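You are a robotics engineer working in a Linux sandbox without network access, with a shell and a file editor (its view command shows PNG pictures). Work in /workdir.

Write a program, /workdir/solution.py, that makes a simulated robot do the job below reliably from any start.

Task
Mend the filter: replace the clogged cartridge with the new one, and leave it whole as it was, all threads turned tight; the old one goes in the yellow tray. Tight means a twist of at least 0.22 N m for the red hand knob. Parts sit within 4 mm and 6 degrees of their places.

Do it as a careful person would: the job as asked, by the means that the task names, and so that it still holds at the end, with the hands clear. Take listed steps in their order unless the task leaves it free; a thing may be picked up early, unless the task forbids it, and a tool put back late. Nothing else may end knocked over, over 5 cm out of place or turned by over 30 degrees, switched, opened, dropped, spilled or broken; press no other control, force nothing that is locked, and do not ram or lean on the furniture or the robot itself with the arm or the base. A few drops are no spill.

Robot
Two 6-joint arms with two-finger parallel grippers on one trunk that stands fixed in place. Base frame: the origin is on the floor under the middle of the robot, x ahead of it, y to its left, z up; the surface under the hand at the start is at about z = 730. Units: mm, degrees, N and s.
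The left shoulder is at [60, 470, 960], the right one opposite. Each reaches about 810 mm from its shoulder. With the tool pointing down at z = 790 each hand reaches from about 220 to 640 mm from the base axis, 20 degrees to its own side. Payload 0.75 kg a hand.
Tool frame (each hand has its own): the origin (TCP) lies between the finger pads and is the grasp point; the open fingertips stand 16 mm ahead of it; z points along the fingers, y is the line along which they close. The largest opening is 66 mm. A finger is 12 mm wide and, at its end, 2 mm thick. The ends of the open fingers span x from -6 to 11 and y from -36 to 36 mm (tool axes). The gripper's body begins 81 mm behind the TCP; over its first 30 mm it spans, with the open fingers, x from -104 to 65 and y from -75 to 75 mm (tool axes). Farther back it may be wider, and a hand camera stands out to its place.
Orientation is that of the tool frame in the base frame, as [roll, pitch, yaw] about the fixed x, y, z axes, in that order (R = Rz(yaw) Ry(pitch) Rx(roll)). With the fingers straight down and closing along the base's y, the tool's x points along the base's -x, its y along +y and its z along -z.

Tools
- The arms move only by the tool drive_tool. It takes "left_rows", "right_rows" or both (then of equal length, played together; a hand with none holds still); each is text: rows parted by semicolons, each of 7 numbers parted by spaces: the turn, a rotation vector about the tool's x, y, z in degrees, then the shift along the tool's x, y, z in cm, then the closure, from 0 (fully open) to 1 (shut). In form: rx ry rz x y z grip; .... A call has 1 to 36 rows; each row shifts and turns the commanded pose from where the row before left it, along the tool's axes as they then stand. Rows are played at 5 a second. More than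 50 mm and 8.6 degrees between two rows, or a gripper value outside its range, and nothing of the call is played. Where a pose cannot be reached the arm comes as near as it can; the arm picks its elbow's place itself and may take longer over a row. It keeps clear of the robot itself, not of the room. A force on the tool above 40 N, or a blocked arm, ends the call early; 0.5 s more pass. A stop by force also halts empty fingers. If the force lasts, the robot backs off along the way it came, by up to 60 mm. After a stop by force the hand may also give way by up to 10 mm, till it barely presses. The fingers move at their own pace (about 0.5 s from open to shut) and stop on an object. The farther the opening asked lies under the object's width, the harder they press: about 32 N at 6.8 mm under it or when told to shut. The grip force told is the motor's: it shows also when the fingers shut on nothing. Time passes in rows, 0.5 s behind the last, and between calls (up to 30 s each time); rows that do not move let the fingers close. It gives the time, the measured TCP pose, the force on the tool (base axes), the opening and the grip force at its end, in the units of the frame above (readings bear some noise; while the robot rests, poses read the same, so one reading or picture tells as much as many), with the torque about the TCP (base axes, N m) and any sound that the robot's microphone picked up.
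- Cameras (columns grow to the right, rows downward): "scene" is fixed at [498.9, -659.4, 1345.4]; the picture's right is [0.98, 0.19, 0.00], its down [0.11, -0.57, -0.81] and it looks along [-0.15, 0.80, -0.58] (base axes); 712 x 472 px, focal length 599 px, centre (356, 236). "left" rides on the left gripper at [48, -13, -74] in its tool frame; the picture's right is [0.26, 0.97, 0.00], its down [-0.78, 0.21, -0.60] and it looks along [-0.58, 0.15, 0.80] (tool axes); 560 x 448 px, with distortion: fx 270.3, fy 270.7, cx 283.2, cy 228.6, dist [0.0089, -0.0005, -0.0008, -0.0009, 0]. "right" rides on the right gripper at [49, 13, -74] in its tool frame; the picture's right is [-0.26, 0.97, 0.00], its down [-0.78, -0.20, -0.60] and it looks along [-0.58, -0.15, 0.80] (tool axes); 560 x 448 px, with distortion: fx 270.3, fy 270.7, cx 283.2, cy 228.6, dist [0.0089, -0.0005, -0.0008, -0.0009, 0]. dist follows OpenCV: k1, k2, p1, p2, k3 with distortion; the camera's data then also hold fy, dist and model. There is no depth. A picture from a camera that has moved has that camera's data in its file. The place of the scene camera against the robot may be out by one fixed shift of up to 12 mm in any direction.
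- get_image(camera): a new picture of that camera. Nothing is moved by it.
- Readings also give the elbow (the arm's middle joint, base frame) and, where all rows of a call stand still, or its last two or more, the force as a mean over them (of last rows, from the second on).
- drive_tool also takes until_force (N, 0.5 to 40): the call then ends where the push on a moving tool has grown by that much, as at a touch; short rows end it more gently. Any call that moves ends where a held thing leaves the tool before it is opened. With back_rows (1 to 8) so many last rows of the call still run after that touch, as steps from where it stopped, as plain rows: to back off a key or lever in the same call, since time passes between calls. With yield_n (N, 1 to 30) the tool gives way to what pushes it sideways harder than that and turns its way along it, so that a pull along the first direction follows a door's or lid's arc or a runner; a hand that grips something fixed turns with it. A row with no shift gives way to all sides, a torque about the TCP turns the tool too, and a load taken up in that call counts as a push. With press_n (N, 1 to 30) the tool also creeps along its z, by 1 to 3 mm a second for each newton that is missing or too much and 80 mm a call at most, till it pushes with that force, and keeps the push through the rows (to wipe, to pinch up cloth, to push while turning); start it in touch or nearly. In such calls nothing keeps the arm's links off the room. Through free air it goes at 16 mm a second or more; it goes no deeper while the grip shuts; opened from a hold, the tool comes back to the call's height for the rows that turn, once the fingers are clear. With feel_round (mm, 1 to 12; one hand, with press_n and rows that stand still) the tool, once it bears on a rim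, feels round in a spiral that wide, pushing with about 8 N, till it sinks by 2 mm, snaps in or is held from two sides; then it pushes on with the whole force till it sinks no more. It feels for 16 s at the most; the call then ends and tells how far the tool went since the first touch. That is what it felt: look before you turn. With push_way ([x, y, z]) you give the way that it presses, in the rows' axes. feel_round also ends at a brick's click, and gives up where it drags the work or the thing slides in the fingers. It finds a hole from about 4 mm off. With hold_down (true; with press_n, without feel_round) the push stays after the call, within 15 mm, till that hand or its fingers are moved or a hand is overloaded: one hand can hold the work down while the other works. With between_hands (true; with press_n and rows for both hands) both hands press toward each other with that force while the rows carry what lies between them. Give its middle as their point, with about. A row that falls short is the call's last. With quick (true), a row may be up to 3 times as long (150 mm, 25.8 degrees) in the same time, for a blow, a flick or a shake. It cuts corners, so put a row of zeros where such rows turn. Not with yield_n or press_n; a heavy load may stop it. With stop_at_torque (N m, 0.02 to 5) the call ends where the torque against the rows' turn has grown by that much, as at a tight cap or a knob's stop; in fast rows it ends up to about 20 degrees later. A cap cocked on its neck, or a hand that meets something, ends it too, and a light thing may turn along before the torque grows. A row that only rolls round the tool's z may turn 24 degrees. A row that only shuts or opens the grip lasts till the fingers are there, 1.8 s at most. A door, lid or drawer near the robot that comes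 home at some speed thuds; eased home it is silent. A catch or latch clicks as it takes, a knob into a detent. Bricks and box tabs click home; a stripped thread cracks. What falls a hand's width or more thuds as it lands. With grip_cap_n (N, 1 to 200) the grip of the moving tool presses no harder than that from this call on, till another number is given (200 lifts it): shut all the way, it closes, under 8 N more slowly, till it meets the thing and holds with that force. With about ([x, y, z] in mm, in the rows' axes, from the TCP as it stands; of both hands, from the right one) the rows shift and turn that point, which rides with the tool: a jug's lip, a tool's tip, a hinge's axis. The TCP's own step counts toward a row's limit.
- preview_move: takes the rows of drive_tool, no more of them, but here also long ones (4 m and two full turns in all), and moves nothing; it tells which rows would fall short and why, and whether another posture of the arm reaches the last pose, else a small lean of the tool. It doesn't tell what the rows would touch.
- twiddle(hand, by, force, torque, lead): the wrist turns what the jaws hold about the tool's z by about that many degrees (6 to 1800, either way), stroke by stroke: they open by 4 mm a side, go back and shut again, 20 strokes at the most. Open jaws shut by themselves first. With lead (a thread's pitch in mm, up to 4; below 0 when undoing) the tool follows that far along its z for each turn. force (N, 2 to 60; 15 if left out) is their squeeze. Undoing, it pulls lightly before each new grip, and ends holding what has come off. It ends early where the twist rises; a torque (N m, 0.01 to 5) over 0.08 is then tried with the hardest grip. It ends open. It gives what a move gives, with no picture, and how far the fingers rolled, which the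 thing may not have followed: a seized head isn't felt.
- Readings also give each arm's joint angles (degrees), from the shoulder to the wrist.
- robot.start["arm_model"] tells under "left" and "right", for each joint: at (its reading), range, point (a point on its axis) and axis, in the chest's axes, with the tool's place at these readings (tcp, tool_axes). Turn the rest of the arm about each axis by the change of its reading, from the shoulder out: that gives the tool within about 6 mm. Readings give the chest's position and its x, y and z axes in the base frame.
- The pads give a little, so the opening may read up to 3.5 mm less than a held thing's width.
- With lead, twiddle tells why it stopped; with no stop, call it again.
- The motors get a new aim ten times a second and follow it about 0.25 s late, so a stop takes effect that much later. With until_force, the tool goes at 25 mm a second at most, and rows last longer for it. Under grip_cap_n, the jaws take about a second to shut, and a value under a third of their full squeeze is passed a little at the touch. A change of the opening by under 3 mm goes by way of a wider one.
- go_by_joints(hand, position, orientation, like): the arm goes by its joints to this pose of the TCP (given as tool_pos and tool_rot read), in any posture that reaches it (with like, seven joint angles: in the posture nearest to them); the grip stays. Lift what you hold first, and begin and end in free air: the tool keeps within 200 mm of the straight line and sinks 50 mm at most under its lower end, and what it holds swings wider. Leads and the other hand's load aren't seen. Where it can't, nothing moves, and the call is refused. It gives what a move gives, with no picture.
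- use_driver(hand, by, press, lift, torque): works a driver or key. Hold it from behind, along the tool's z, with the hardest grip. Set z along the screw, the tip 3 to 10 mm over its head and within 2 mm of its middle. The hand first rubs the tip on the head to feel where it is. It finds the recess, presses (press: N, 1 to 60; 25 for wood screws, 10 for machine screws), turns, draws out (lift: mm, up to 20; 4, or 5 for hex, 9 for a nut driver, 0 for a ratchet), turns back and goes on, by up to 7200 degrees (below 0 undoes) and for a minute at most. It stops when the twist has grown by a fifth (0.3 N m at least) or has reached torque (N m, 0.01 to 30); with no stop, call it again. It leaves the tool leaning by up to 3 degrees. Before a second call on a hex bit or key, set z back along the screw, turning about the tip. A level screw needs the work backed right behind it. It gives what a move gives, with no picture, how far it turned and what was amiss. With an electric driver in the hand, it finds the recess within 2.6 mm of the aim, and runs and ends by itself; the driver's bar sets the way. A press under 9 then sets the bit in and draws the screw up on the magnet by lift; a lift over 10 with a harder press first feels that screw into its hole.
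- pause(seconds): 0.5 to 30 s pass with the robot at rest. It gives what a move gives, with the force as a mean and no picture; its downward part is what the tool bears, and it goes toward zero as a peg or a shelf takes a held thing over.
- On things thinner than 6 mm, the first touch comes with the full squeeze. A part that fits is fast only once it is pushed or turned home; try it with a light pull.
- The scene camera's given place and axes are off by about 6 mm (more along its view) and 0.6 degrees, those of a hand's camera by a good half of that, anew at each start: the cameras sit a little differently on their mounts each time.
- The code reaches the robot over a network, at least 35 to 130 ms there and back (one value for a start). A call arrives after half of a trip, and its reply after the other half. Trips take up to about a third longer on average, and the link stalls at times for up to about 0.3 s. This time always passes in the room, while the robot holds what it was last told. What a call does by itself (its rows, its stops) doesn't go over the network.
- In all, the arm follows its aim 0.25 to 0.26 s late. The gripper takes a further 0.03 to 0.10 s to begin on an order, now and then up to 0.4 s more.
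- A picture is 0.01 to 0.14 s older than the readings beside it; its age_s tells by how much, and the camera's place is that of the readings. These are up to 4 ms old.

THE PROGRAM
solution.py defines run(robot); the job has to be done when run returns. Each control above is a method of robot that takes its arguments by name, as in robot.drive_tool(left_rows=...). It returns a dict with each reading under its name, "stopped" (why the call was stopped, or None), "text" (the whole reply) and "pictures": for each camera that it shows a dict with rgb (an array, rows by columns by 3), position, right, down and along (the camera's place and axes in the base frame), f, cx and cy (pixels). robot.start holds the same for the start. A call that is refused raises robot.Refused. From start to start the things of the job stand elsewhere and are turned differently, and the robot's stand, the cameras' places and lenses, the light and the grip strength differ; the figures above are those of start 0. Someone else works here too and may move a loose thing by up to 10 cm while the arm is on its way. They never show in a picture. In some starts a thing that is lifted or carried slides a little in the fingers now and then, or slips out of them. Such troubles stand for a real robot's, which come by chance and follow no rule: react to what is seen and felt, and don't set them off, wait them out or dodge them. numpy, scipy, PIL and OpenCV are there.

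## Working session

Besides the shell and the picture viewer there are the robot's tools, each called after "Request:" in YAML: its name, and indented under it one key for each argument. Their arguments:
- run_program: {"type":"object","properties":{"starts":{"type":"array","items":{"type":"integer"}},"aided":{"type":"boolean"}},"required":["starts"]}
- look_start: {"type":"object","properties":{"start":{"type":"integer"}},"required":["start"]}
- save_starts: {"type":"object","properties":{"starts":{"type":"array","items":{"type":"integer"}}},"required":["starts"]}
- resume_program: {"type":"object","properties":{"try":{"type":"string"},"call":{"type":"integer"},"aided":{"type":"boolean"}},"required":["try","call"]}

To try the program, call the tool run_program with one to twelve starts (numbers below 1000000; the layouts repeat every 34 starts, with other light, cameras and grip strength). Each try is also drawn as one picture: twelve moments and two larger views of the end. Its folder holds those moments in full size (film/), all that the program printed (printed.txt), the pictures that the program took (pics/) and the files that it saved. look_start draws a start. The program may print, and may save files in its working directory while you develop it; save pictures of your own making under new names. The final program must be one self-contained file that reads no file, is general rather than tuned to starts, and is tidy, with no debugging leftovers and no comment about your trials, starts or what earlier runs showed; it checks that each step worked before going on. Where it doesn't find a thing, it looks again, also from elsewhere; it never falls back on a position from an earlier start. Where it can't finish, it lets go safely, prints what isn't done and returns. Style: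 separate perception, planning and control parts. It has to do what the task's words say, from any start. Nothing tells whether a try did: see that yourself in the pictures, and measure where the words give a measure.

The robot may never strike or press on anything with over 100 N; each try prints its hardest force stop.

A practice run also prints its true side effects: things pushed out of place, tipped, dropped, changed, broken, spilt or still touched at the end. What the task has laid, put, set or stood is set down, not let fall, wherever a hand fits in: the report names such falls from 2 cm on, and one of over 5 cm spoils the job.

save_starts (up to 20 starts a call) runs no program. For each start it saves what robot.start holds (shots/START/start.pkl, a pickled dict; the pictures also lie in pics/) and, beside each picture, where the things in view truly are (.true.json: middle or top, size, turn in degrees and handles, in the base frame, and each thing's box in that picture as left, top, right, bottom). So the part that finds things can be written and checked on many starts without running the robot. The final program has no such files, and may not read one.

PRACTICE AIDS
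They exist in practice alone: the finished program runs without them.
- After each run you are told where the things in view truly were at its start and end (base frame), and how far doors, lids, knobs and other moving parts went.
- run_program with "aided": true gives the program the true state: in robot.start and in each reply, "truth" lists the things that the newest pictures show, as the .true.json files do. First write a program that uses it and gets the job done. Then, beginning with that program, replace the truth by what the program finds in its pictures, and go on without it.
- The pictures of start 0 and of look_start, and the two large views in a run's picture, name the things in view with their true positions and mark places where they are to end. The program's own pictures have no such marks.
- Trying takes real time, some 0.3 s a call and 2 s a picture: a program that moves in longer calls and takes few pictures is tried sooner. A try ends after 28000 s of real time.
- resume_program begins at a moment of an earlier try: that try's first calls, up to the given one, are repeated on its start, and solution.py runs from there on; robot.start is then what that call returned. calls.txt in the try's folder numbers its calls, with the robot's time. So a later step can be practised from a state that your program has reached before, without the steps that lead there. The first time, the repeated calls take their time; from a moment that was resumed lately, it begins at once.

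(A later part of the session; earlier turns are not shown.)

Request:
run_program:
  starts: [442,443,444,446,449,450,451,452,455,463,469,474]

```text
start 442: the program ran to its end; ended at 425 s after 219 calls; force stops 0; side effects: none; picture: runs/042_start442/film.png
truly, at the start (base frame, mm): new cartridge middle [542.0, -230.0, 784.0], turned -178.0 degrees; filter hood middle [470.0, -100.0, 834.0], turned -90.0 degrees; red hand knob middle [470.0, -100.0, 885.0], turned -90.0 degrees; clogged cartridge middle [470.0, -100.0, 804.0], turned -90.0 degrees; yellow tray top [470.0, 145.0, 746.0], turned -90.0 degrees; yellow tray middle [470.0, 145.0, 757.0], turned -90.0 degrees; dust filter pot middle [470.0, -100.0, 813.0], turned -90.0 degrees; filter kit board middle [460.0, -100.0, 736.0], turned -90.0 degrees
truly, at the end (base frame, mm): new cartridge middle [471.0, -99.0, 804.0], turned -164.0 degrees; filter hood middle [471.0, -99.0, 834.0], turned -83.0 degrees; red hand knob middle [470.0, -100.0, 885.0], turned -6.0 degrees; clogged cartridge middle [472.0, 143.0, 788.0], turned -49.0 degrees; yellow tray top [470.0, 145.0, 746.0], turned -90.0 degrees; dust filter pot middle [470.0, -100.0, 813.0], turned -90.0 degrees; filter kit board middle [460.0, -100.0, 736.0], turned -90.0 degrees; spindle leaflet middle [574.0, 630.0, 863.0], turned -90.0 degrees; yellow tray middle [470.0, 145.0, 757.0], turned -90.0 degrees
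The filter is mended and the old cartridge is in the tray.

start 443: the program ran to its end; ended at 532 s after 263 calls; force stops 0; side effects: none; picture: runs/042_start443/film.png
truly, at the start (base frame, mm): new cartridge middle [643.0, -184.0, 756.0], turned 89.0 degrees; filter hood middle [470.0, -100.0, 834.0], turned -90.0 degrees; red hand knob middle [470.0, -100.0, 885.0], turned -90.0 degrees; clogged cartridge middle [470.0, -100.0, 804.0], turned -90.0 degrees; yellow tray top [470.0, 145.0, 746.0], turned -90.0 degrees; yellow tray middle [470.0, 145.0, 757.0], turned -90.0 degrees; dust filter pot middle [470.0, -100.0, 813.0], turned -90.0 degrees; filter kit board middle [460.0, -100.0, 736.0], turned -90.0 degrees
truly, at the end (base frame, mm): new cartridge middle [472.0, -98.0, 804.0], turned -176.0 degrees; filter hood middle [472.0, -98.0, 834.0], turned -91.0 degrees; red hand knob middle [471.0, -99.0, 885.0], turned -88.0 degrees; clogged cartridge middle [471.0, 142.0, 788.0], turned -59.0 degrees; yellow tray top [470.0, 146.0, 746.0], turned -90.0 degrees; gold trimming burr middle [385.0, 640.0, 773.0], turned -90.0 degrees; dust filter pot middle [471.0, -99.0, 813.0], turned -90.0 degrees; filter kit board middle [460.0, -99.0, 736.0], turned -90.0 degrees; spindle leaflet middle [573.0, 630.0, 863.0], turned -90.0 degrees; yellow tray middle [470.0, 146.0, 757.0], turned -90.0 degrees
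fit the new cartridge: the new cartridge slipped out of the fingers
The filter is mended and the old cartridge is in the tray.

start 444: the program ran to its end; ended at 434 s after 225 calls; force stops 0; side effects: none; picture: runs/042_start444/film.png
truly, at the start (base frame, mm): new cartridge middle [481.0, -245.0, 784.0], turned -144.0 degrees; filter hood middle [420.0, 50.0, 834.0], turned -90.0 degrees; red hand knob middle [420.0, 50.0, 885.0], turned -90.0 degrees; clogged cartridge middle [420.0, 50.0, 804.0], turned -90.0 degrees; yellow tray top [420.0, 295.0, 746.0], turned -90.0 degrees; dust filter pot middle [420.0, 50.0, 813.0], turned -90.0 degrees; filter kit board middle [410.0, 50.0, 736.0], turned -90.0 degrees; yellow tray middle [420.0, 295.0, 757.0], turned -90.0 degrees
truly, at the end (base frame, mm): new cartridge middle [421.0, 48.0, 804.0], turned -9.0 degrees; filter hood middle [421.0, 48.0, 834.0], turned -88.0 degrees; red hand knob middle [420.0, 49.0, 885.0], turned -170.0 degrees; clogged cartridge middle [422.0, 292.0, 788.0], turned -69.0 degrees; yellow tray top [420.0, 295.0, 746.0], turned -90.0 degrees; dust filter pot middle [420.0, 49.0, 813.0], turned -90.0 degrees; yellow tray middle [420.0, 295.0, 757.0], turned -90.0 degrees; filter kit board middle [410.0, 50.0, 736.0], turned -90.0 degrees
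truly, parts that move: blue mailer left inner wall turns from 90 (shut) to 0 (open) degrees: 0 at the start, 0 to 0 on the way, 0 at the end
The filter is mended and the old cartridge is in the tray.

start 446: the program ran to its end; ended at 501 s after 247 calls; force stops 0; side effects: none; picture: runs/042_start446/film.png
truly, at the start (base frame, mm): new cartridge middle [601.0, -220.0, 756.0], turned 88.0 degrees; filter hood middle [420.0, -50.0, 834.0], turned -90.0 degrees; red hand knob middle [420.0, -50.0, 885.0], turned -90.0 degrees; clogged cartridge middle [420.0, -50.0, 804.0], turned -90.0 degrees; yellow tray top [420.0, 195.0, 746.0], turned -90.0 degrees; yellow tray middle [420.0, 195.0, 757.0], turned -90.0 degrees; dust filter pot middle [420.0, -50.0, 813.0], turned -90.0 degrees; filter kit board middle [410.0, -50.0, 736.0], turned -90.0 degrees
truly, at the end (base frame, mm): new cartridge middle [421.0, -47.0, 804.0], turned -114.0 degrees; filter hood middle [421.0, -47.0, 834.0], turned -94.0 degrees; red hand knob middle [421.0, -48.0, 885.0], turned -3.0 degrees; clogged cartridge middle [421.0, 193.0, 788.0], turned -110.0 degrees; yellow tray top [420.0, 196.0, 746.0], turned -90.0 degrees; dust filter pot middle [421.0, -48.0, 813.0], turned -91.0 degrees; filter kit board middle [410.0, -49.0, 736.0], turned -90.0 degrees; yellow tray middle [420.0, 196.0, 757.0], turned -90.0 degrees; spindle leaflet middle [523.0, 680.0, 863.0], turned -90.0 degrees
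The filter is mended and the old cartridge is in the tray.

start 449: the program ran to its end; ended at 444 s after 223 calls; force stops 0; side effects: none; picture: runs/042_start449/film.png
truly, at the start (base frame, mm): new cartridge middle [598.0, -36.0, 756.0], turned -89.0 degrees; filter hood middle [420.0, 50.0, 834.0], turned -90.0 degrees; red hand knob middle [420.0, 50.0, 885.0], turned -90.0 degrees; clogged cartridge middle [420.0, 50.0, 804.0], turned -90.0 degrees; yellow tray top [420.0, 295.0, 746.0], turned -90.0 degrees; dust filter pot middle [420.0, 50.0, 813.0], turned -90.0 degrees; filter kit board middle [410.0, 50.0, 736.0], turned -90.0 degrees; yellow tray middle [420.0, 295.0, 757.0], turned -90.0 degrees
truly, at the end (base frame, mm): new cartridge middle [421.0, 49.0, 804.0], turned -52.0 degrees; filter hood middle [422.0, 50.0, 834.0], turned -89.0 degrees; red hand knob middle [420.0, 50.0, 885.0], turned 79.0 degrees; clogged cartridge middle [422.0, 293.0, 788.0], turned -69.0 degrees; yellow tray top [420.0, 295.0, 746.0], turned -90.0 degrees; dust filter pot middle [420.0, 50.0, 813.0], turned -90.0 degrees; yellow tray middle [420.0, 295.0, 757.0], turned -90.0 degrees; filter kit board middle [410.0, 50.0, 736.0], turned -90.0 degrees
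truly, parts that move: blue mailer left inner wall turns from 90 (shut) to 0 (open) degrees: 0 at the start, 0 to 0 on the way, 0 at the end
stand up the new cartridge: the new cartridge slipped out of the fingers
The filter is mended and the old cartridge is in the tray.

start 450: the program ran to its end; ended at 499 s after 260 calls; force stops 0; side effects: none; picture: runs/042_start450/film.png
truly, at the start (base frame, mm): new cartridge middle [647.0, -208.0, 756.0], turned 90.0 degrees; filter hood middle [470.0, 50.0, 834.0], turned -90.0 degrees; red hand knob middle [470.0, 50.0, 885.0], turned -90.0 degrees; clogged cartridge middle [470.0, 50.0, 804.0], turned -90.0 degrees; yellow tray top [470.0, 295.0, 746.0], turned -90.0 degrees; yellow tray middle [470.0, 295.0, 757.0], turned -90.0 degrees; dust filter pot middle [470.0, 50.0, 813.0], turned -90.0 degrees; filter kit board middle [460.0, 50.0, 736.0], turned -90.0 degrees
truly, at the end (base frame, mm): new cartridge middle [469.0, 53.0, 804.0], turned 27.0 degrees; filter hood middle [468.0, 54.0, 834.0], turned -79.0 degrees; red hand knob middle [468.0, 53.0, 885.0], turned 156.0 degrees; clogged cartridge middle [472.0, 293.0, 788.0], turned -69.0 degrees; yellow tray top [470.0, 295.0, 746.0], turned -90.0 degrees; dust filter pot middle [468.0, 53.0, 813.0], turned -90.0 degrees; yellow tray middle [470.0, 295.0, 757.0], turned -90.0 degrees; filter kit board middle [460.0, 50.0, 736.0], turned -90.0 degrees; pad carton middle [165.0, -580.0, 738.0], turned -86.0 degrees; blue mailer left inner wall middle [165.0, -686.0, 731.0], turned to 0.0 degrees (shut 90.0, open 0.0); blue mailer left wall top middle [165.0, -720.0, 731.0], turned to 0.0 degrees (shut 90.0, open 0.0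)
truly, parts that move: blue mailer left inner wall turns from 90 (shut) to 0 (open) degrees: 0 at the start, 0 to 0 on the way, 0 at the end; blue mailer left wall top turns from 90 (shut) to 0 (open) degrees: 0 at the start, 0 to 0 on the way, 0 at the end
The filter is mended and the old cartridge is in the tray.

start 451: the program ran to its end; ended at 434 s after 231 calls; force stops 0; side effects: none; picture: runs/042_start451/film.png
truly, at the start (base frame, mm): new cartridge middle [330.0, -152.0, 784.0], turned -132.0 degrees; filter hood middle [420.0, 0.0, 834.0], turned -90.0 degrees; red hand knob middle [420.0, 0.0, 885.0], turned -90.0 degrees; clogged cartridge middle [420.0, 0.0, 804.0], turned -90.0 degrees; yellow tray top [420.0, 245.0, 746.0], turned -90.0 degrees; dust filter pot middle [420.0, 0.0, 813.0], turned -90.0 degrees; filter kit board middle [410.0, 0.0, 736.0], turned -90.0 degrees; yellow tray middle [420.0, 245.0, 757.0], turned -90.0 degrees
truly, at the end (base frame, mm): new cartridge middle [421.0, 1.0, 804.0], turned -117.0 degrees; filter hood middle [421.0, 1.0, 834.0], turned -91.0 degrees; red hand knob middle [420.0, 1.0, 885.0], turned -176.0 degrees; clogged cartridge middle [422.0, 243.0, 788.0], turned -80.0 degrees; yellow tray top [420.0, 245.0, 746.0], turned -90.0 degrees; dust filter pot middle [420.0, 1.0, 813.0], turned -90.0 degrees; filter kit board middle [410.0, 0.0, 736.0], turned -90.0 degrees; yellow tray middle [420.0, 245.0, 757.0], turned -90.0 degrees; spindle leaflet middle [524.0, 730.0, 863.0], turned -90.0 degrees
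The filter is mended and the old cartridge is in the tray.

start 452: the program ran to its end; ended at 449 s after 232 calls; force stops 0; side effects: none; picture: runs/042_start452/film.png
truly, at the start (base frame, mm): new cartridge middle [602.0, -150.0, 756.0], turned 96.0 degrees; filter hood middle [420.0, 100.0, 834.0], turned -90.0 degrees; red hand knob middle [420.0, 100.0, 885.0], turned -90.0 degrees; clogged cartridge middle [420.0, 100.0, 804.0], turned -90.0 degrees; yellow tray top [420.0, 345.0, 746.0], turned -90.0 degrees; dust filter pot middle [420.0, 100.0, 813.0], turned -90.0 degrees; filter kit board middle [410.0, 100.0, 736.0], turned -90.0 degrees; yellow tray middle [420.0, 345.0, 757.0], turned -90.0 degrees
truly, at the end (base frame, mm): new cartridge middle [421.0, 99.0, 804.0], turned 140.0 degrees; filter hood middle [420.0, 100.0, 834.0], turned -117.0 degrees; red hand knob middle [420.0, 100.0, 885.0], turned 46.0 degrees; clogged cartridge middle [423.0, 343.0, 788.0], turned -60.0 degrees; yellow tray top [420.0, 345.0, 746.0], turned -90.0 degrees; dust filter pot middle [420.0, 100.0, 813.0], turned -90.0 degrees; yellow tray middle [420.0, 345.0, 757.0], turned -90.0 degrees; filter kit board middle [410.0, 100.0, 736.0], turned -90.0 degrees; blue mailer left lid wing middle [290.0, -725.0, 731.0], turned to 0.0 degrees (shut 90.0, open 0.0); blue mailer left back ear middle [202.0, -715.0, 731.0], turned to 0.0 degrees (shut 90.0, open 0.0)
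truly, parts that move: blue mailer left lid wing turns from 90 (shut) to 0 (open) degrees: 0 at the start, 0 to 0 on the way, 0 at the end; blue mailer left inner wall turns from 90 (shut) to 0 (open) degrees: 0 at the start, 0 to 0 on the way, 0 at the end; blue mailer left back ear turns from 90 (shut) to 0 (open) degrees: 0 at the start, 0 to 0 on the way, 0 at the end
The filter is mended and the old cartridge is in the tray.

start 455: the program ran to its end; ended at 398 s after 205 calls; force stops 0; side effects: none; picture: runs/042_start455/film.png
truly, at the start (base frame, mm): new cartridge middle [508.0, -60.0, 784.0], turned -156.0 degrees; filter hood middle [420.0, 100.0, 834.0], turned -90.0 degrees; red hand knob middle [420.0, 100.0, 885.0], turned -90.0 degrees; clogged cartridge middle [420.0, 100.0, 804.0], turned -90.0 degrees; yellow tray top [420.0, 345.0, 746.0], turned -90.0 degrees; dust filter pot middle [420.0, 100.0, 813.0], turned -90.0 degrees; filter kit board middle [410.0, 100.0, 736.0], turned -90.0 degrees; yellow tray middle [420.0, 345.0, 757.0], turned -90.0 degrees
truly, at the end (base frame, mm): new cartridge middle [422.0, 98.0, 804.0], turned -117.0 degrees; filter hood middle [422.0, 99.0, 834.0], turned -129.0 degrees; red hand knob middle [421.0, 99.0, 885.0], turned 51.0 degrees; clogged cartridge middle [422.0, 341.0, 788.0], turned -50.0 degrees; yellow tray top [420.0, 345.0, 746.0], turned -90.0 degrees; dust filter pot middle [421.0, 99.0, 813.0], turned -90.0 degrees; filter kit board middle [410.0, 100.0, 736.0], turned -90.0 degrees; yellow tray middle [420.0, 345.0, 757.0], turned -90.0 degrees; blue mailer left inner wall middle [115.0, -636.0, 731.0], turned to 0.0 degrees (shut 90.0, open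 0.0); blue mailer left lid wing middle [290.0, -725.0, 731.0], turned to 0.0 degrees (shut 90.0, open 0.0); blue mailer left back ear middle [202.0, -715.0, 731.0], turned to 0.0 degrees (shut 90.0, open 0.0); blue mailer left wall top middle [115.0, -670.0, 731.0], turned to 0.0 degrees (shut 90.0, open 0.0)
truly, parts that move: blue mailer left back ear turns from 90 (shut) to 0 (open) degrees: 0 at the start, 0 to 0 on the way, 0 at the end; blue mailer left inner wall turns from 90 (shut) to 0 (open) degrees: 0 at the start, 0 to 0 on the way, 0 at the end; blue mailer left lid wing turns from 90 (shut) to 0 (open) degrees: 0 at the start, 0 to 0 on the way, 0 at the end; blue mailer left wall top turns from 90 (shut) to 0 (open) degrees: 0 at the start, 0 to 0 on the way, 0 at the end
The filter is mended and the old cartridge is in the tray.

start 463: the program ran to its end; ended at 409 s after 215 calls; force stops 0; side effects: none; picture: runs/042_start463/film.png
truly, at the start (base frame, mm): new cartridge middle [542.0, -99.0, 784.0], turned -37.0 degrees; filter hood middle [470.0, 100.0, 834.0], turned -90.0 degrees; red hand knob middle [470.0, 100.0, 885.0], turned -90.0 degrees; clogged cartridge middle [470.0, 100.0, 804.0], turned -90.0 degrees; yellow tray top [470.0, 345.0, 746.0], turned -90.0 degrees; dust filter pot middle [470.0, 100.0, 813.0], turned -90.0 degrees; filter kit board middle [460.0, 100.0, 736.0], turned -90.0 degrees; yellow tray middle [470.0, 345.0, 757.0], turned -90.0 degrees
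truly, at the end (base frame, mm): new cartridge middle [471.0, 99.0, 804.0], turned -2.0 degrees; filter hood middle [471.0, 99.0, 834.0], turned -87.0 degrees; red hand knob middle [470.0, 100.0, 885.0], turned 49.0 degrees; clogged cartridge middle [472.0, 343.0, 788.0], turned -60.0 degrees; yellow tray top [470.0, 345.0, 746.0], turned -90.0 degrees; pad carton middle [165.0, -530.0, 738.0], turned -86.0 degrees; dust filter pot middle [470.0, 100.0, 813.0], turned -90.0 degrees; yellow tray middle [470.0, 345.0, 757.0], turned -90.0 degrees; filter kit board middle [460.0, 100.0, 736.0], turned -90.0 degrees; blue mailer left inner wall middle [165.0, -636.0, 731.0], turned to 0.0 degrees (shut 90.0, open 0.0); blue mailer left wall top middle [165.0, -670.0, 731.0], turned to 0.0 degrees (shut 90.0, open 0.0); blue mailer left back ear middle [252.0, -715.0, 731.0], turned to 0.0 degrees (shut 90.0, open 0.0); blue mailer left outer wall middle [165.0, -705.0, 731.0], turned to -0.0 degrees (shut 90.0, open 0.0)
truly, parts that move: blue mailer left inner wall turns from 90 (shut) to 0 (open) degrees: 0 at the start, 0 to 0 on the way, 0 at the end; blue mailer left back ear turns from 90 (shut) to 0 (open) degrees: 0 at the start, 0 to 0 on the way, 0 at the end; blue mailer left lid wing turns from 90 (shut) to 0 (open) degrees: 0 at the start, 0 to 0 on the way, 0 at the end; blue mailer left wall top turns from 90 (shut) to 0 (open) degrees: 0 at the start, 0 to 0 on the way, 0 at the end; blue mailer left outer wall turns from 90 (shut) to 0 (open) degrees: -0 at the start, -0 to -0 on the way, -0 at the end
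The filter is mended and the old cartridge is in the tray.

start 469: the program ran to its end; ended at 408 s after 217 calls; force stops 0; side effects: none; picture: runs/042_start469/film.png
truly, at the start (base frame, mm): new cartridge middle [497.0, -338.0, 756.0], turned -1.0 degrees; filter hood middle [420.0, 50.0, 834.0], turned -90.0 degrees; red hand knob middle [420.0, 50.0, 885.0], turned -90.0 degrees; clogged cartridge middle [420.0, 50.0, 804.0], turned -90.0 degrees; yellow tray top [420.0, 295.0, 746.0], turned -90.0 degrees; dust filter pot middle [420.0, 50.0, 813.0], turned -90.0 degrees; filter kit board middle [410.0, 50.0, 736.0], turned -90.0 degrees; yellow tray middle [420.0, 295.0, 757.0], turned -90.0 degrees
truly, at the end (base frame, mm): new cartridge middle [421.0, 49.0, 804.0], turned -156.0 degrees; filter hood middle [422.0, 49.0, 834.0], turned -88.0 degrees; red hand knob middle [421.0, 49.0, 885.0], turned 46.0 degrees; clogged cartridge middle [421.0, 293.0, 788.0], turned -69.0 degrees; yellow tray top [420.0, 295.0, 746.0], turned -90.0 degrees; dust filter pot middle [421.0, 49.0, 813.0], turned -90.0 degrees; yellow tray middle [420.0, 295.0, 757.0], turned -90.0 degrees; filter kit board middle [410.0, 50.0, 736.0], turned -90.0 degrees
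truly, parts that move: blue mailer left lid wing turns from 90 (shut) to 0 (open) degrees: 0 at the start, 0 to 0 on the way, 0 at the end; blue mailer left inner wall turns from 90 (shut) to 0 (open) degrees: 0 at the start, 0 to 0 on the way, 0 at the end
The filter is mended and the old cartridge is in the tray.

start 474: the program ran to its end; ended at 396 s after 214 calls; force stops 0; side effects: none; picture: runs/042_start474/film.png
truly, at the start (base frame, mm): new cartridge middle [485.0, -122.0, 784.0], turned 149.0 degrees; filter hood middle [420.0, 150.0, 834.0], turned -90.0 degrees; red hand knob middle [420.0, 150.0, 885.0], turned -90.0 degrees; clogged cartridge middle [420.0, 150.0, 804.0], turned -90.0 degrees; yellow tray top [420.0, 395.0, 746.0], turned -90.0 degrees; dust filter pot middle [420.0, 150.0, 813.0], turned -90.0 degrees; filter kit board middle [410.0, 150.0, 736.0], turned -90.0 degrees; yellow tray middle [420.0, 395.0, 757.0], turned -90.0 degrees
truly, at the end (base frame, mm): new cartridge middle [422.0, 149.0, 804.0], turned -177.0 degrees; filter hood middle [422.0, 149.0, 834.0], turned -129.0 degrees; red hand knob middle [421.0, 149.0, 885.0], turned 54.0 degrees; clogged cartridge middle [422.0, 392.0, 788.0], turned -46.0 degrees; dust filter pot middle [421.0, 149.0, 813.0], turned -90.0 degrees; yellow tray middle [421.0, 395.0, 757.0], turned -90.0 degrees; filter kit board middle [410.0, 150.0, 736.0], turned -90.0 degrees; blue mailer left inner wall middle [115.0, -586.0, 731.0], turned to 0.0 degrees (shut 90.0, open 0.0); blue mailer left lid wing middle [290.0, -675.0, 731.0], turned to 0.0 degrees (shut 90.0, open 0.0); blue mailer left back ear middle [202.0, -665.0, 731.0], turned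 to 0.0 degrees (shut 90.0, open 0.0); blue mailer left outer wall middle [115.0, -655.0, 731.0], turned to -0.0 degrees (shut 90.0, open 0.0)
truly, parts that move: blue mailer left lid wing turns from 90 (shut) to 0 (open) degrees: 0 at the start, 0 to 0 on the way, 0 at the end; blue mailer left outer wall turns from 90 (shut) to 0 (open) degrees: -0 at the start, -0 to -0 on the way, -0 at the end; blue mailer left inner wall turns from 90 (shut) to 0 (open) degrees: 0 at the start, 0 to 0 on the way, 0 at the end; blue mailer left back ear turns from 90 (shut) to 0 (open) degrees: 0 at the start, 0 to 0 on the way, 0 at the end
The filter is mended and the old cartridge is in the tray.
```

```bash
cd /workdir && cat src/c_models.py && cat src/e_plan.py
```

```text
# ======================================================================================
# Perception: what the things look like
# ======================================================================================

BENCH_Z, BOARD_Z = 730.0, 742.0
BENCH_EDGE_X, BENCH_BACK_X, BENCH_END, WALL_X = -209.0, 225.3, 445.0, 229.0
BOARD = (-124.0, 104.0, 314.0)          # the green mat: near x, far x, half length
LABEL = (-121.5, -107.0, 75.0)          # the white label, likewise
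PLATE = (55.0, 60.0, 10.0)              # the pot's foot plate: half widths, height
FULL_OPENING = 66.0

# dent: the depth between five lobes. bevel: by how much a smaller top face is narrower and higher.
Drum = namedtuple("Drum", "radius low high colour dent bevel", defaults=(0.0, None))


def drum_rings(drum, count=60):
    """Points round each of a drum's rims, the lowest rim first."""
    angle = np.linspace(0, 2 * np.pi, count, endpoint=False)
    radius = drum.radius - drum.dent * (1 - np.cos(5 * angle)) / 2
    ring = radius[:, None] * np.column_stack([np.cos(angle), np.sin(angle), 0 * angle])
    rings = [ring + drum.low * EZ, ring + drum.high * EZ]
    if drum.bevel:
        rings.append(ring * (1 - drum.bevel[0] / drum.radius) + (drum.high + drum.bevel[1]) * EZ)
    return rings


def drum_edges(drum, eye):
    """A drum's outline as seen from the eye."""
    rings = drum_rings(drum)
    tangents = unit(np.roll(rings[0], -1, 0) - np.roll(rings[0], 1, 0))
    outward = np.cross(tangents, EZ)
    slopes = [outward, *(unit(upper - lower) for lower, upper in zip(rings, rings[1:])), -outward]
    edges = Edges()
    for ring, below, above in zip(rings, slopes, slopes[1:]):
        below_shows, above_shows = ((np.cross(tangents, slope) * (eye - ring)).sum(1) > 0 for slope in (below, above))
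        rim = Edges(ring, tangents, np.where(above_shows[:, None], above, -below), drum.colour, None)
        edges += rim[below_shows != above_shows]
    if drum.colour not in PLEATED and not drum.dent and norm(eye[:2]) > drum.radius:
        low, high = (drum.low + 1) * EZ, (drum.high - 1) * EZ
        for side in (-1, 1):
            out = level(bearing(eye) + side * np.degrees(np.arccos(drum.radius / norm(eye[:2]))))
            count = 6 if drum.high - drum.low > 8 else 3
            edges += line_edge(drum.radius * out + low, drum.radius * out + high, -out, drum.colour, None, count)
    return edges


def drum_faces(drum, eye):
    """Points inside a drum's outline as seen from the eye, with their colour as the inner side's."""
    radius = drum.radius - drum.dent
    ring = np.array([level(angle) for angle in range(0, 360, 20)])
    disc = radius * ring * np.resize((0.75, 0.35) if drum.dent else 0.7, (len(ring), 1))
    faces = [(disc + drum.low * EZ, -EZ), (disc + drum.high * EZ, EZ)]
    faces += [(radius * ring + z * EZ, ring) for z in np.arange(drum.low + 5, drum.high - 4, 8)]
    points = [points[(unit(eye - points) * normal).sum(1) > 0.35] for points, normal in faces]
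    return Edges(np.vstack(points), inner=drum.colour)


def stack_points(drums, eye, features):
    """The edges or faces of a stack of drums, without what the drums hide, or all but hide, of each other."""
    shown = Edges()
    for drum in drums:
        own = features(drum, eye)
        for other in drums:
            if other is not drum:
                radius = other.radius + 0.03 * np.maximum(0, abs(own.points[:, 2] - other.low) - 20)
                own = own[~behind_cylinder(own.points, eye, other.low * EZ, radius, other.high - other.low)]
        shown += own
    return shown


def board_edges(eye):
    """The edges of the fixed things: the mat, its label and the foot of the wall."""
    near, far, end = BOARD
    z = BOARD_Z
    edges = line_edge((far, -end, z), (far, end, z), -EX, "board", "wood", 90)
    edges += line_edge((BENCH_BACK_X, -450, BENCH_Z), (BENCH_BACK_X, 450, BENCH_Z), -EX, "wood", "wall", 70)
    edges += line_edge((BENCH_EDGE_X, -400, BENCH_Z), (BENCH_EDGE_X, 400, BENCH_Z), EX, "wood", None, 60)
    for x, inward in zip(LABEL[:2], (EX, -EX)):
        edges += line_edge((x, -LABEL[2], z), (x, LABEL[2], z), inward, "label", "board", 25)
    for side in (-1, 1):
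        edges += line_edge((near, side * 85, z), (near, side * end, z), EX, "board", "wood", 35)
        edges += line_edge((near, side * end, z), (far, side * end, z), -side * EY, "board", "wood", 40)
        y = side * LABEL[2]
        edges += line_edge((LABEL[0] + 2, y, z), (LABEL[1] - 2, y, z), -side * EY, "label", "board", 6)
    return edges[~behind_cylinder(edges.points, eye, vec(0, 0, 750), 51, 108)]


def pot_edges(eye):
    """The edges of the pot's foot plate, in the pot's frame."""
    edges = Edges()
    for side in (-1, 1):
        for out, across, reach, half in ((side * EX, EY, *PLATE[:2]), (side * EY, EX, *PLATE[1::-1])):
            middle = out * reach + EZ * (2 if eye @ out > reach else PLATE[2])
            edges += line_edge(middle - (half - 4) * across, middle + (half - 4) * across, -out, "pot", "board", 26)
    return edges[~behind_cylinder(edges.points, eye, 8 * EZ, 51, 108)]


def finger_corners(side, opening, back):
    """Where a finger's two long outline edges are, this far back from its tip, in the tool frame."""
    y, z = opening / 2, 14.95 - back
    return (vec(-0.74 - 0.350 * back, side * (y - 0.08 + 0.095 * back), z),
            vec(8.83 + 0.211 * back, side * (y + 2.47 + 0.402 * back), z))


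def finger_edges(eye):
    """The outline of the open fingers in the hand's camera."""
    edges = Edges()
    for side in (-1, 1):
        far, near = zip(*(finger_corners(side, FULL_OPENING, back) for back in (3, 30, 50)))
        edges += line_edge((0.3, side * 33, 14.95), (7.8, side * 33, 14.95), -EZ, "black", None, 10)
        edges += line_edge(far[0], far[2], EX, "black", None, 22)
        edges += line_edge(near[0], near[1], -EX, "black", None, 20)
    return edges


# ======================================================================================
# Planning: grasps, free places and routes
# ======================================================================================

WRIST_LENGTH = 200.0                    # from the wrist's centre to the grasp point
EASY_REACH, FULL_REACH = 555.0, 602.0   # from the shoulder to the wrist's centre
CALM_REACH = 595.0                      # likewise; an elbow that is nearly straight can begin to swing
EASY_ROLL, FULL_ROLL = 158.0, 171.0     # of the last joint, either way
NARROW = 11.0                           # how much wider than a part the fingers open in a narrow place
OVER_STUD = STUD_TOP + 14               # a part's foot at this height is clear of the stud
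MARGIN = 25.0                           # kept from everything on the way from one place to another

FAR = 2000.0
FIXED_BOXES = np.array([                # each by its lowest and its highest corner
    [(WALL_X, -FAR, 0), (FAR, FAR, FAR)],
    [(-FAR, -FAR, 0), (FAR, FAR, BENCH_Z - 3)],
    [(BOARD[0], -BOARD[2], 0), (BOARD[1], BOARD[2], BOARD_Z - 3)],
    [(0, 505, 0), (FAR, FAR, 1000)],    # the leaflets that stand on the benches to the left and right
    [(0, -FAR, 0), (FAR, -685, 1000)],
])

# A tool pose, the part's pose in the tool frame, and how far the fingers are open.
Plan = namedtuple("Plan", "cost pose hold opening", defaults=(None, FULL_OPENING))


@lru_cache
def hand_points(opening):
    """Points on the outside of the hand, in the tool frame."""
    points = []
    for side in (-1, 1):
        for back in range(0, 91, 15):
            far, near = finger_corners(side, opening, back)
            points += [far, near, (far[0], near[1], far[2]), (near[0], far[1], far[2])]
    points += [(x, y, z) for x in (-27, 2, 32) for y in np.linspace(-75, 75, 7) for z in (-81, -105)]
    points += [(x, y, z) for x in np.linspace(-104, 65, 8) for y in (-28, 0, 28) for z in (-75, -130)]
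    points += [(x, y, -62) for x in (35, 65) for y in (-30, 0, 30)]
    points += [50 * level(angle) - back * EZ for angle in range(0, 360, 45) for back in (150, 200, 245)]
    return np.array(points, float)


def outline_points(part):
    ring = np.array([level(angle) for angle in range(0, 360, 30)] + [np.zeros(3)])
    return np.vstack([radius * ring + z * EZ for radius, height in part.bulk for z in (0, height / 2, height)])


def clearances(scene, points, without=None):
    """The least distance from a set of points, or from each of several, to each piece of furniture and each thing."""
    boxes = [*FIXED_BOXES, ((-FAR, -FAR, 0), (scene.stand[0], FAR, scene.stand[2]))]
    gaps = [np.maximum(low - points, points - high).max(-1) for low, high in boxes]
    nipples = scene.pot @ Pose((0, NIPPLE_END, NIPPLE_Z), turn(90 * EX))
    drums = [(scene.pot, 82, PLATE[2]), (scene.pot, *POT_BODY), (scene.pot, 5, STUD_TOP), (nipples, 9, 2 * NIPPLE_END)]
    drums += [(part.pose, *size) for part in scene.parts if part is not without and part.pose for size in part.bulk]
    for pose, radius, height in drums:
        local = pose.inverse()(points)
        gaps.append(np.maximum(norm(local[..., :2]) - radius, abs(local[..., 2] - height / 2) - height / 2))
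    outside, z = (abs(scene.tray.inverse()(points)[..., :2]) - TRAY[:2]).max(-1), points[..., 2]
    gaps += [np.maximum(abs(outside + 2) - 2, z - BOARD_Z - TRAY[2]), np.maximum(outside, z - TRAY_FLOOR + 3)]
    return np.min(gaps, axis=-1)


def clearance(scene, points, without=None):
    return float(clearances(scene, points, without).min())


def opening_to_let_go(scene, arm):
    """Wide, unless the fingers would then meet something beside the held part."""
    narrow = arm.part.width + NARROW
    rooms = [clearance(scene, arm.pose(hand_points(opening)), arm.part) for opening in (narrow, FULL_OPENING)]
    return narrow if rooms[1] < min(rooms[0] - 2, 5) else FULL_OPENING


def hold_for(part, lean=None, grip=None):
    """How an upright part sits in a tool that leans by this much toward where its camera faces."""
    lean = part.lean if lean is None else lean
    return Pose((grip or part.grip) * EZ, turn(-lean * EY) @ UPSIDE_DOWN).inverse()


def hover_height(part, upright=True):
    """How far above its grasp the fingertips are well over a part."""
    return 30 + (part.height - part.grip if upright else part.radius)


def raised(pose, height):
    """The tool pose moved up in the plane between its fingers."""
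    closing = pose.R[:, 1]
    return pose.shifted(height * unit(EZ - closing[2] * closing))


def aligned(pose, hold, place, step=0):
    """The tool pose, turned least from this one, at which a part with this hold is at the place.

    The part's spin about its axis is free, or free by multiples of `step`.
    """
    R = turn_onto(pose.R @ hold.axis, place.axis) @ pose.R
    if step:
        R = turn(place.axis * wrapped(rotvec(place.R @ (R @ hold.R).T) @ place.axis, step)) @ R
    return Pose(place.p - R @ hold.p, R)


def wrist_distance(arm, pose):
    """How far the wrist's centre is from the shoulder."""
    return norm(arm.in_base(pose)(-WRIST_LENGTH * EZ) - arm.kinematics.shoulder)


def to_shoulder(arm, point):
    """The level way from a point to the arm's shoulder."""
    return (arm.kinematics.shoulder - arm.kit(point)) * (1, 1, 0)


def outward_lean(arm, pose, reach, most):
    """The turn of a hand about its grasp point, by `most` degrees at most, that brings its wrist within reach."""
    lean = np.clip(np.degrees((wrist_distance(arm, pose) - reach) / WRIST_LENGTH), 0, most)
    return turn(lean * np.cross(EZ, unit(to_shoulder(arm, pose.p))))


def slanted(scene, arm, part, place, pivot):
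    """The place as the hand has to treat it.

    The knob is turned with the hand upright. On the stud that can be just out of reach, and the
    hand leans outward by a few degrees, about the point at height `pivot` on the knob's axis.
    """
    if part is not scene.knob or not scene.over_stud(place):
        return place
    highest = Pose(scene.on_stud(part.seat + part.grip + hover_height(part)).p, UPSIDE_DOWN)
    return Pose(place(pivot * EZ), outward_lean(arm, highest, FULL_REACH - 1.5, 8) @ place.R) @ Pose(-pivot * EZ)


def grasp_place(scene, arm, part):
    return slanted(scene, arm, part, part.pose, part.grip)


def cheapest(plans):
    return min(filter(None, plans), key=lambda plan: plan.cost, default=None)


def plan_reach(scene, arm, part, place, hold, rise, step=10, narrow=False):
    """The easiest tool pose with a part, held like this, at the place and `rise` above it; or None.

    The part may be spun about its axis by multiples of `step`. In a narrow place the fingers
    open only a little and may come close to other things.
    """
    opening, least_room = (part.width + NARROW, 0) if narrow else (FULL_OPENING, 6)
    rated, drop = [], 6 if part and arm.part is part else 0     # a deep hold brings the fingertips down first
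    for spin in range(0, 360, step):
        pose = place.spun(spin) @ hold.inverse()
        reach = max(wrist_distance(arm, pose), wrist_distance(arm, raised(pose, rise)))
        if reach < FULL_REACH and pose.axis[2] < -0.2:
            room = clearance(scene, raised(pose, drop)(hand_points(opening)), part)
            if room > least_room:
                flat_view, askew = max(0, 0.6 + pose.R[2] @ arm.camera.mount.axis), abs(pose.R[2, 1])
                cost = 0.02 * reach + max(0, reach - EASY_REACH) + 3 * max(0, 25 - room) + 40 * flat_view + 100 * askew
                rated.append(Plan(cost, pose, hold, opening))
    best = None
    for plan in sorted(rated, key=lambda entry: entry.cost):
        if best and plan.cost > best.cost:
            break
        q, miss = arm.solve(plan.pose)
        inside = (abs(q - arm.kinematics.limits.T) > 7).all() and abs(q[ROLL]) < EASY_ROLL
        if miss < 1 and inside and q[WRIST] > 15 and abs(q[FOREARM]) < 100:
            extra = 0.015 * abs(q[ROLL] - arm.joints[ROLL]) + max(0, 35 - q[WRIST])
            best = cheapest([best, plan._replace(cost=plan.cost + extra)])
    return best


def plan_grasp(scene, arm, part):
    """The grasp on an upright part with which it can be fitted, or None."""
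    if not part.upright:
        return None
    rise = max(hover_height(part), (OVER_STUD - part.seat) * part.fitted)
    return plan_reach(scene, arm, part, grasp_place(scene, arm, part), hold_for(part), rise, part.step or 10)


def plan_view(scene, arm, target, unlike=None):
    """A tool pose from which the camera sees a point clear of the fingers and of the pot, or None.

    unlike: a place from which the point has been seen already.
    """
    sight, plans = arm.camera.mount(vec(0, -70, 310)), []
    for lean, spin in product((-20, 0, 20), range(0, 360, 30)):
        place, hold = Pose(target).spun(spin), Pose(sight, UPSIDE_DOWN @ turn(lean * EY))
        eye = (place @ hold.inverse())(arm.camera.mount.p)
        if unlike is None or angle_between(eye - target, unlike - target) > 25:
            plan = plan_reach(scene, arm, None, place, hold, 0, 360)
            hidden = behind_cylinder(target[None], eye, scene.pot.p, POT_BODY[0] + 15, STUD_TOP - 20)[0]
            plans.append(plan and plan._replace(cost=plan.cost + 100 * hidden))
    return cheapest(plans)


def can_stand(hold):
    """Whether a part that is held like this can be stood on its foot."""
    return hold.axis[2] < -0.3 and hold.inverse()(hand_points(FULL_OPENING))[:, 2].min() > -2


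def fits_round(part, hold):
    """Whether the hand is clear of the rest of a part that it holds like this."""
    points = hold.inverse()(hand_points(FULL_OPENING))
    points = points[points[:, 2] > 0]
    return not any(((norm(points[:, :2]) < radius) & (points[:, 2] < height)).any() for radius, height in part.bulk)


def squared(pose):
    """The pose spun about its axis until its y is level."""
    across = unit(np.cross(EZ, pose.axis) + 1e-3 * EY)
    return Pose(pose.p, np.column_stack([np.cross(across, pose.axis), across, pose.axis]))


def possible_holds(part):
    """The ways to hold a loose part, each with a cost; the most useful for standing it up come first."""
    tilt, holds = angle_between(part.pose.axis, EZ), []
    grips = [part.grip]
    if not part.upright:
        grips.append(part.height - part.grip if part.reversible else (part.head.low + part.head.high) / 2)
    for lean, grip, back in product((part.lean, *range(-170, 181, 10)), grips, (0, 6, 11)):
        hold = hold_for(part, lean, grip).shifted(back * EZ)
        if abs(abs(lean) - tilt) < 65 and fits_round(part, hold):
            cost = abs(lean - part.lean) if part.upright else abs(abs(lean) - tilt / 2)
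            holds.append((cost + 5 * back + 100 * (not can_stand(hold)) + 0.3 * (part.grip - grip), hold))
    return sorted(holds, key=lambda entry: entry[0])


def plan_any_grasp(scene, arm, part):
    """A grasp with which a loose part can be stood upright elsewhere, or at least laid better; or None."""
    place, best = part.pose if part.upright else squared(part.pose), None
    for narrow, (cost, hold) in product((False, True), possible_holds(part)):
        if best is None or cost + 300 * narrow < best.cost - 10:
            plan = plan_reach(scene, arm, part, place, hold, hover_height(part, part.upright), part.step or 10, narrow)
            best = cheapest([best, plan and plan._replace(cost=plan.cost + cost + 300 * narrow)])
    return best


def resting_poses(part, spot, tilt):
    """The ways in which a part can rest with this tilt and its middle over a spot."""
    for heading in range(0, 360, 30) if tilt % 180 else [0]:
        R = turn(heading * EZ) @ turn(tilt * EY)
        yield Pose(spot + dict(part.rests)[tilt] * EZ - R[:, 2] * (1, 1, 0) * part.height / 2, R)


def free_spot(scene, part, users, spared=(), tilt=0):
    """The best free place for a part to rest with this tilt, or None.

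    users: the arms that have to reach it, each with the holds of which one will do.
    spared: other parts, each with a place kept for it.
    """
    radius, step = (np.hypot(part.radius, part.height / 2), 20) if tilt else (part.radius, 10)
    spots = np.pad(grid((180, step), (400, step)), ((0, 0), (0, 1)))
    on_bench = (abs(spots[:, :2]) < (-BENCH_EDGE_X - radius - 10, BENCH_END - radius)).all(1)
    on_mat = on_board(spots, 4 + (radius if tilt else min(radius, 30)))
    spots = spots[on_mat | (on_bench & ~on_board(spots, -radius - 8))]
    spots[:, 2] = np.where(on_board(spots), BOARD_Z, BENCH_Z)
    room = [norm(np.maximum(abs(pose.inverse()(spots)[:, :2]) - half, 0))
            for pose, half in ((scene.pot, (PLATE[0], NIPPLE_END)), (scene.tray, TRAY[:2]))]
    for other in scene.parts:
        if other is not part and other.pose is not None and not other.fitted:
            size = other.radius if other.upright else other.height / 1.7
            room.append(norm(spots[:, :2] - other.middle[:2]) - size - 10)
    room += [norm(spots - place.p) - other.radius - 10 for other, place in spared if place]
    room = np.min(room, axis=0) - radius
    distance = np.array([norm(to_shoulder(arm, spots)) for arm, _ in users])
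    cost = 2 * np.maximum(0, 30 - room) + 0.05 * norm(spots - scene.pot.p) + 60 * ~on_board(spots)
    cost += np.maximum(0, spots[:, 0] - BOARD[1])
    cost += 0.5 * np.maximum(0, distance.max(0) - 540) + np.maximum(0, 330 - distance.min(0))
    best, rise, spin = None, hover_height(part, not tilt), 180 if tilt % 180 else 20
    for k in [k for k in np.argsort(cost) if room[k] > 6 and distance[:, k].max() < 680]:
        if best and cost[k] > best.cost - (40 if tilt else 11):
            break
        for place in resting_poses(part, spots[k], tilt):
            plans = (cheapest(plan_reach(scene, arm, part, place, hold, rise, spin) for hold in holds)
                     for arm, holds in users)
            plans = list(takewhile(bool, plans))
            if len(plans) == len(users):
                best = cheapest([best, Plan(cost[k] + max(plan.cost for plan in plans), place)])
    return best and best.pose


def better_rest(scene, arm, taker):
    """A free place where the held part rests nearer to upright, or can be grasped better next time; or None."""
    part = arm.part
    if can_stand(arm.hold):
        for user, leans in ((taker, [part.lean]), (arm, [part.lean]), (taker, [-40, 40])):
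            place = free_spot(scene, part, [(arm, [arm.hold]), (user, [hold_for(part, lean) for lean in leans])])
            if place:
                return place
    own = arm.hold.spun(bearing(arm.hold.R[1]) - 90)
    for tilt, _ in part.rests[1:]:
        if abs(angle_between(own.axis, -EZ) - tilt) < 65:
            holds = [hold_for(part, lean * max(tilt - 45, 25)).shifted(6 * EZ) for lean in (-1, 1)]
            place = free_spot(scene, part, [(arm, [own]), (arm, holds)], tilt=tilt)
            if place:
                return place
    return None


def within_reach(arm, pose):
    """The pose, drawn in toward the shoulder as far as needed."""
    inward = unit(to_shoulder(arm, pose.p))
    for _ in range(3):
        pose = pose.shifted(inward * max(0, wrist_distance(arm, pose) - FULL_REACH + 1))
    return pose


def route(scene, arm, goal):
    """Joint angles that lead to the goal, over everything in the way; a held part is kept low as far as it can be.

    The margin from a thing is less only next to an end of the way that is itself close to that thing.
    """
    points = hand_points(round(arm.width))
    if arm.part:
        points = np.vstack([points, arm.hold(outline_points(arm.part))])
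    start, end = arm.pose, arm.solve(goal)[0]
    ends = [(pose.p, clearances(scene, pose(points), arm.part)[:, None] - 3) for pose in (start, goal)]

    def corner(share, z, back=0):
        q = arm.joints + share * (end - arm.joints)
        pose = arm.pose_at(q)
        return arm.solve(within_reach(arm, pose.shifted((-back, 0, z - pose.p[2]))), q)[0]

    def room(path):
        """By how much a path keeps its margins, how close it comes to anything, and how high it goes."""
        poses = [arm.pose_at(q) for q in path]
        gaps = clearances(scene, np.array([pose(points) for pose in poses]), arm.part)
        places = np.array([pose.p for pose in poses])
        needed = np.minimum(*(gap + 0.5 * norm((places - place)[:, :2]) for place, gap in ends))
        return (gaps - np.minimum(needed, MARGIN)).min(), gaps.min(), places[:, 2].max()

    def free_until(shares, z):
        return [shares[0], *takewhile(lambda share: room([corner(share, z)])[0] >= 2, shares[1:])][-1]

    first, last, shares = start.p[2], goal.p[2], np.linspace(0, 1, 21)
    spans = [(0, 1)]
    if arm.part:
        spans.insert(0, (free_until(shares, first) if first < last + 25 else 0,
                         free_until(shares[::-1], last) if last < first + 25 else 1))
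    ways = ([corner(rise, first), corner(rise, z, back), corner(sink, z, back), corner(sink, last)]
            for (rise, sink), back, z in product(spans, (0, 70), np.arange(max(first, last), 1130, 12)) if rise < sink)
    least, passable = min(5, *(gap.min() for _, gap in ends)) - 3, []
    for corners in chain([[]] if arm.part is None or abs(last - first) < 25 else [], ways, [[]]):
        corners = [arm.joints, *corners, end]
        spare, gap, top = room(joint_path(arm, corners, 15))
        if gap >= least:
            passable.append((max(0, -spare) + 0.1 * top, corners))
        if spare >= 0:
            break
    if not passable:
        raise Trouble("there is no free way for the arm")
    return joint_path(arm, min(passable, key=lambda way: way[0])[1])


def eased(count):
    """The shares of a way that is gone in about `count` rows, slowly at both ends."""
    pace = np.ones(count) if count < 2 else np.r_[0.4, np.ones(count - 1), 0.45, 0.2]
    return np.cumsum(pace) / pace.sum()


def joint_path(arm, corners, speed=36):
    """Joint angles that lead through the corners, leaving out those that lie close to the next or the first."""
    def apart(a, b):
        return abs(a - b).max() > 0.7

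    inner = [a for a, b in zip(corners[1:], corners[2:]) if apart(a, b) and apart(a, corners[0])]
    path = []
    for a, b in zip([corners[0], *inner], [*inner, corners[-1]]):
        J = arm.kinematics.velocities((a + b) / 2)[1]
        count = int(max(norm(J[3:] @ (b - a)) / speed, norm(J[:3] @ (b - a)) / 7.5)) + 1
        path += [a + share * (b - a) for share in eased(count)]
    return path


def straight_path(arm, goal, speed):
    """Joint angles along the straight line to a pose, `speed` mm a row."""
    start, path, q = arm.pose, [], arm.joints
    twist = start.twist_to(goal)
    for share in eased(int(max(norm(twist[3:]) / speed, norm(twist[:3]) / 6)) + 1):
        q = arm.solve(start.nudged(twist * share), q)[0]
        path.append(q)
    return path


def with_roll(arm, pose, roll):
    """The tool pose spun so that the last joint stands at this angle."""
    return pose.spun(arm.solve(pose)[0][ROLL] - roll)
```

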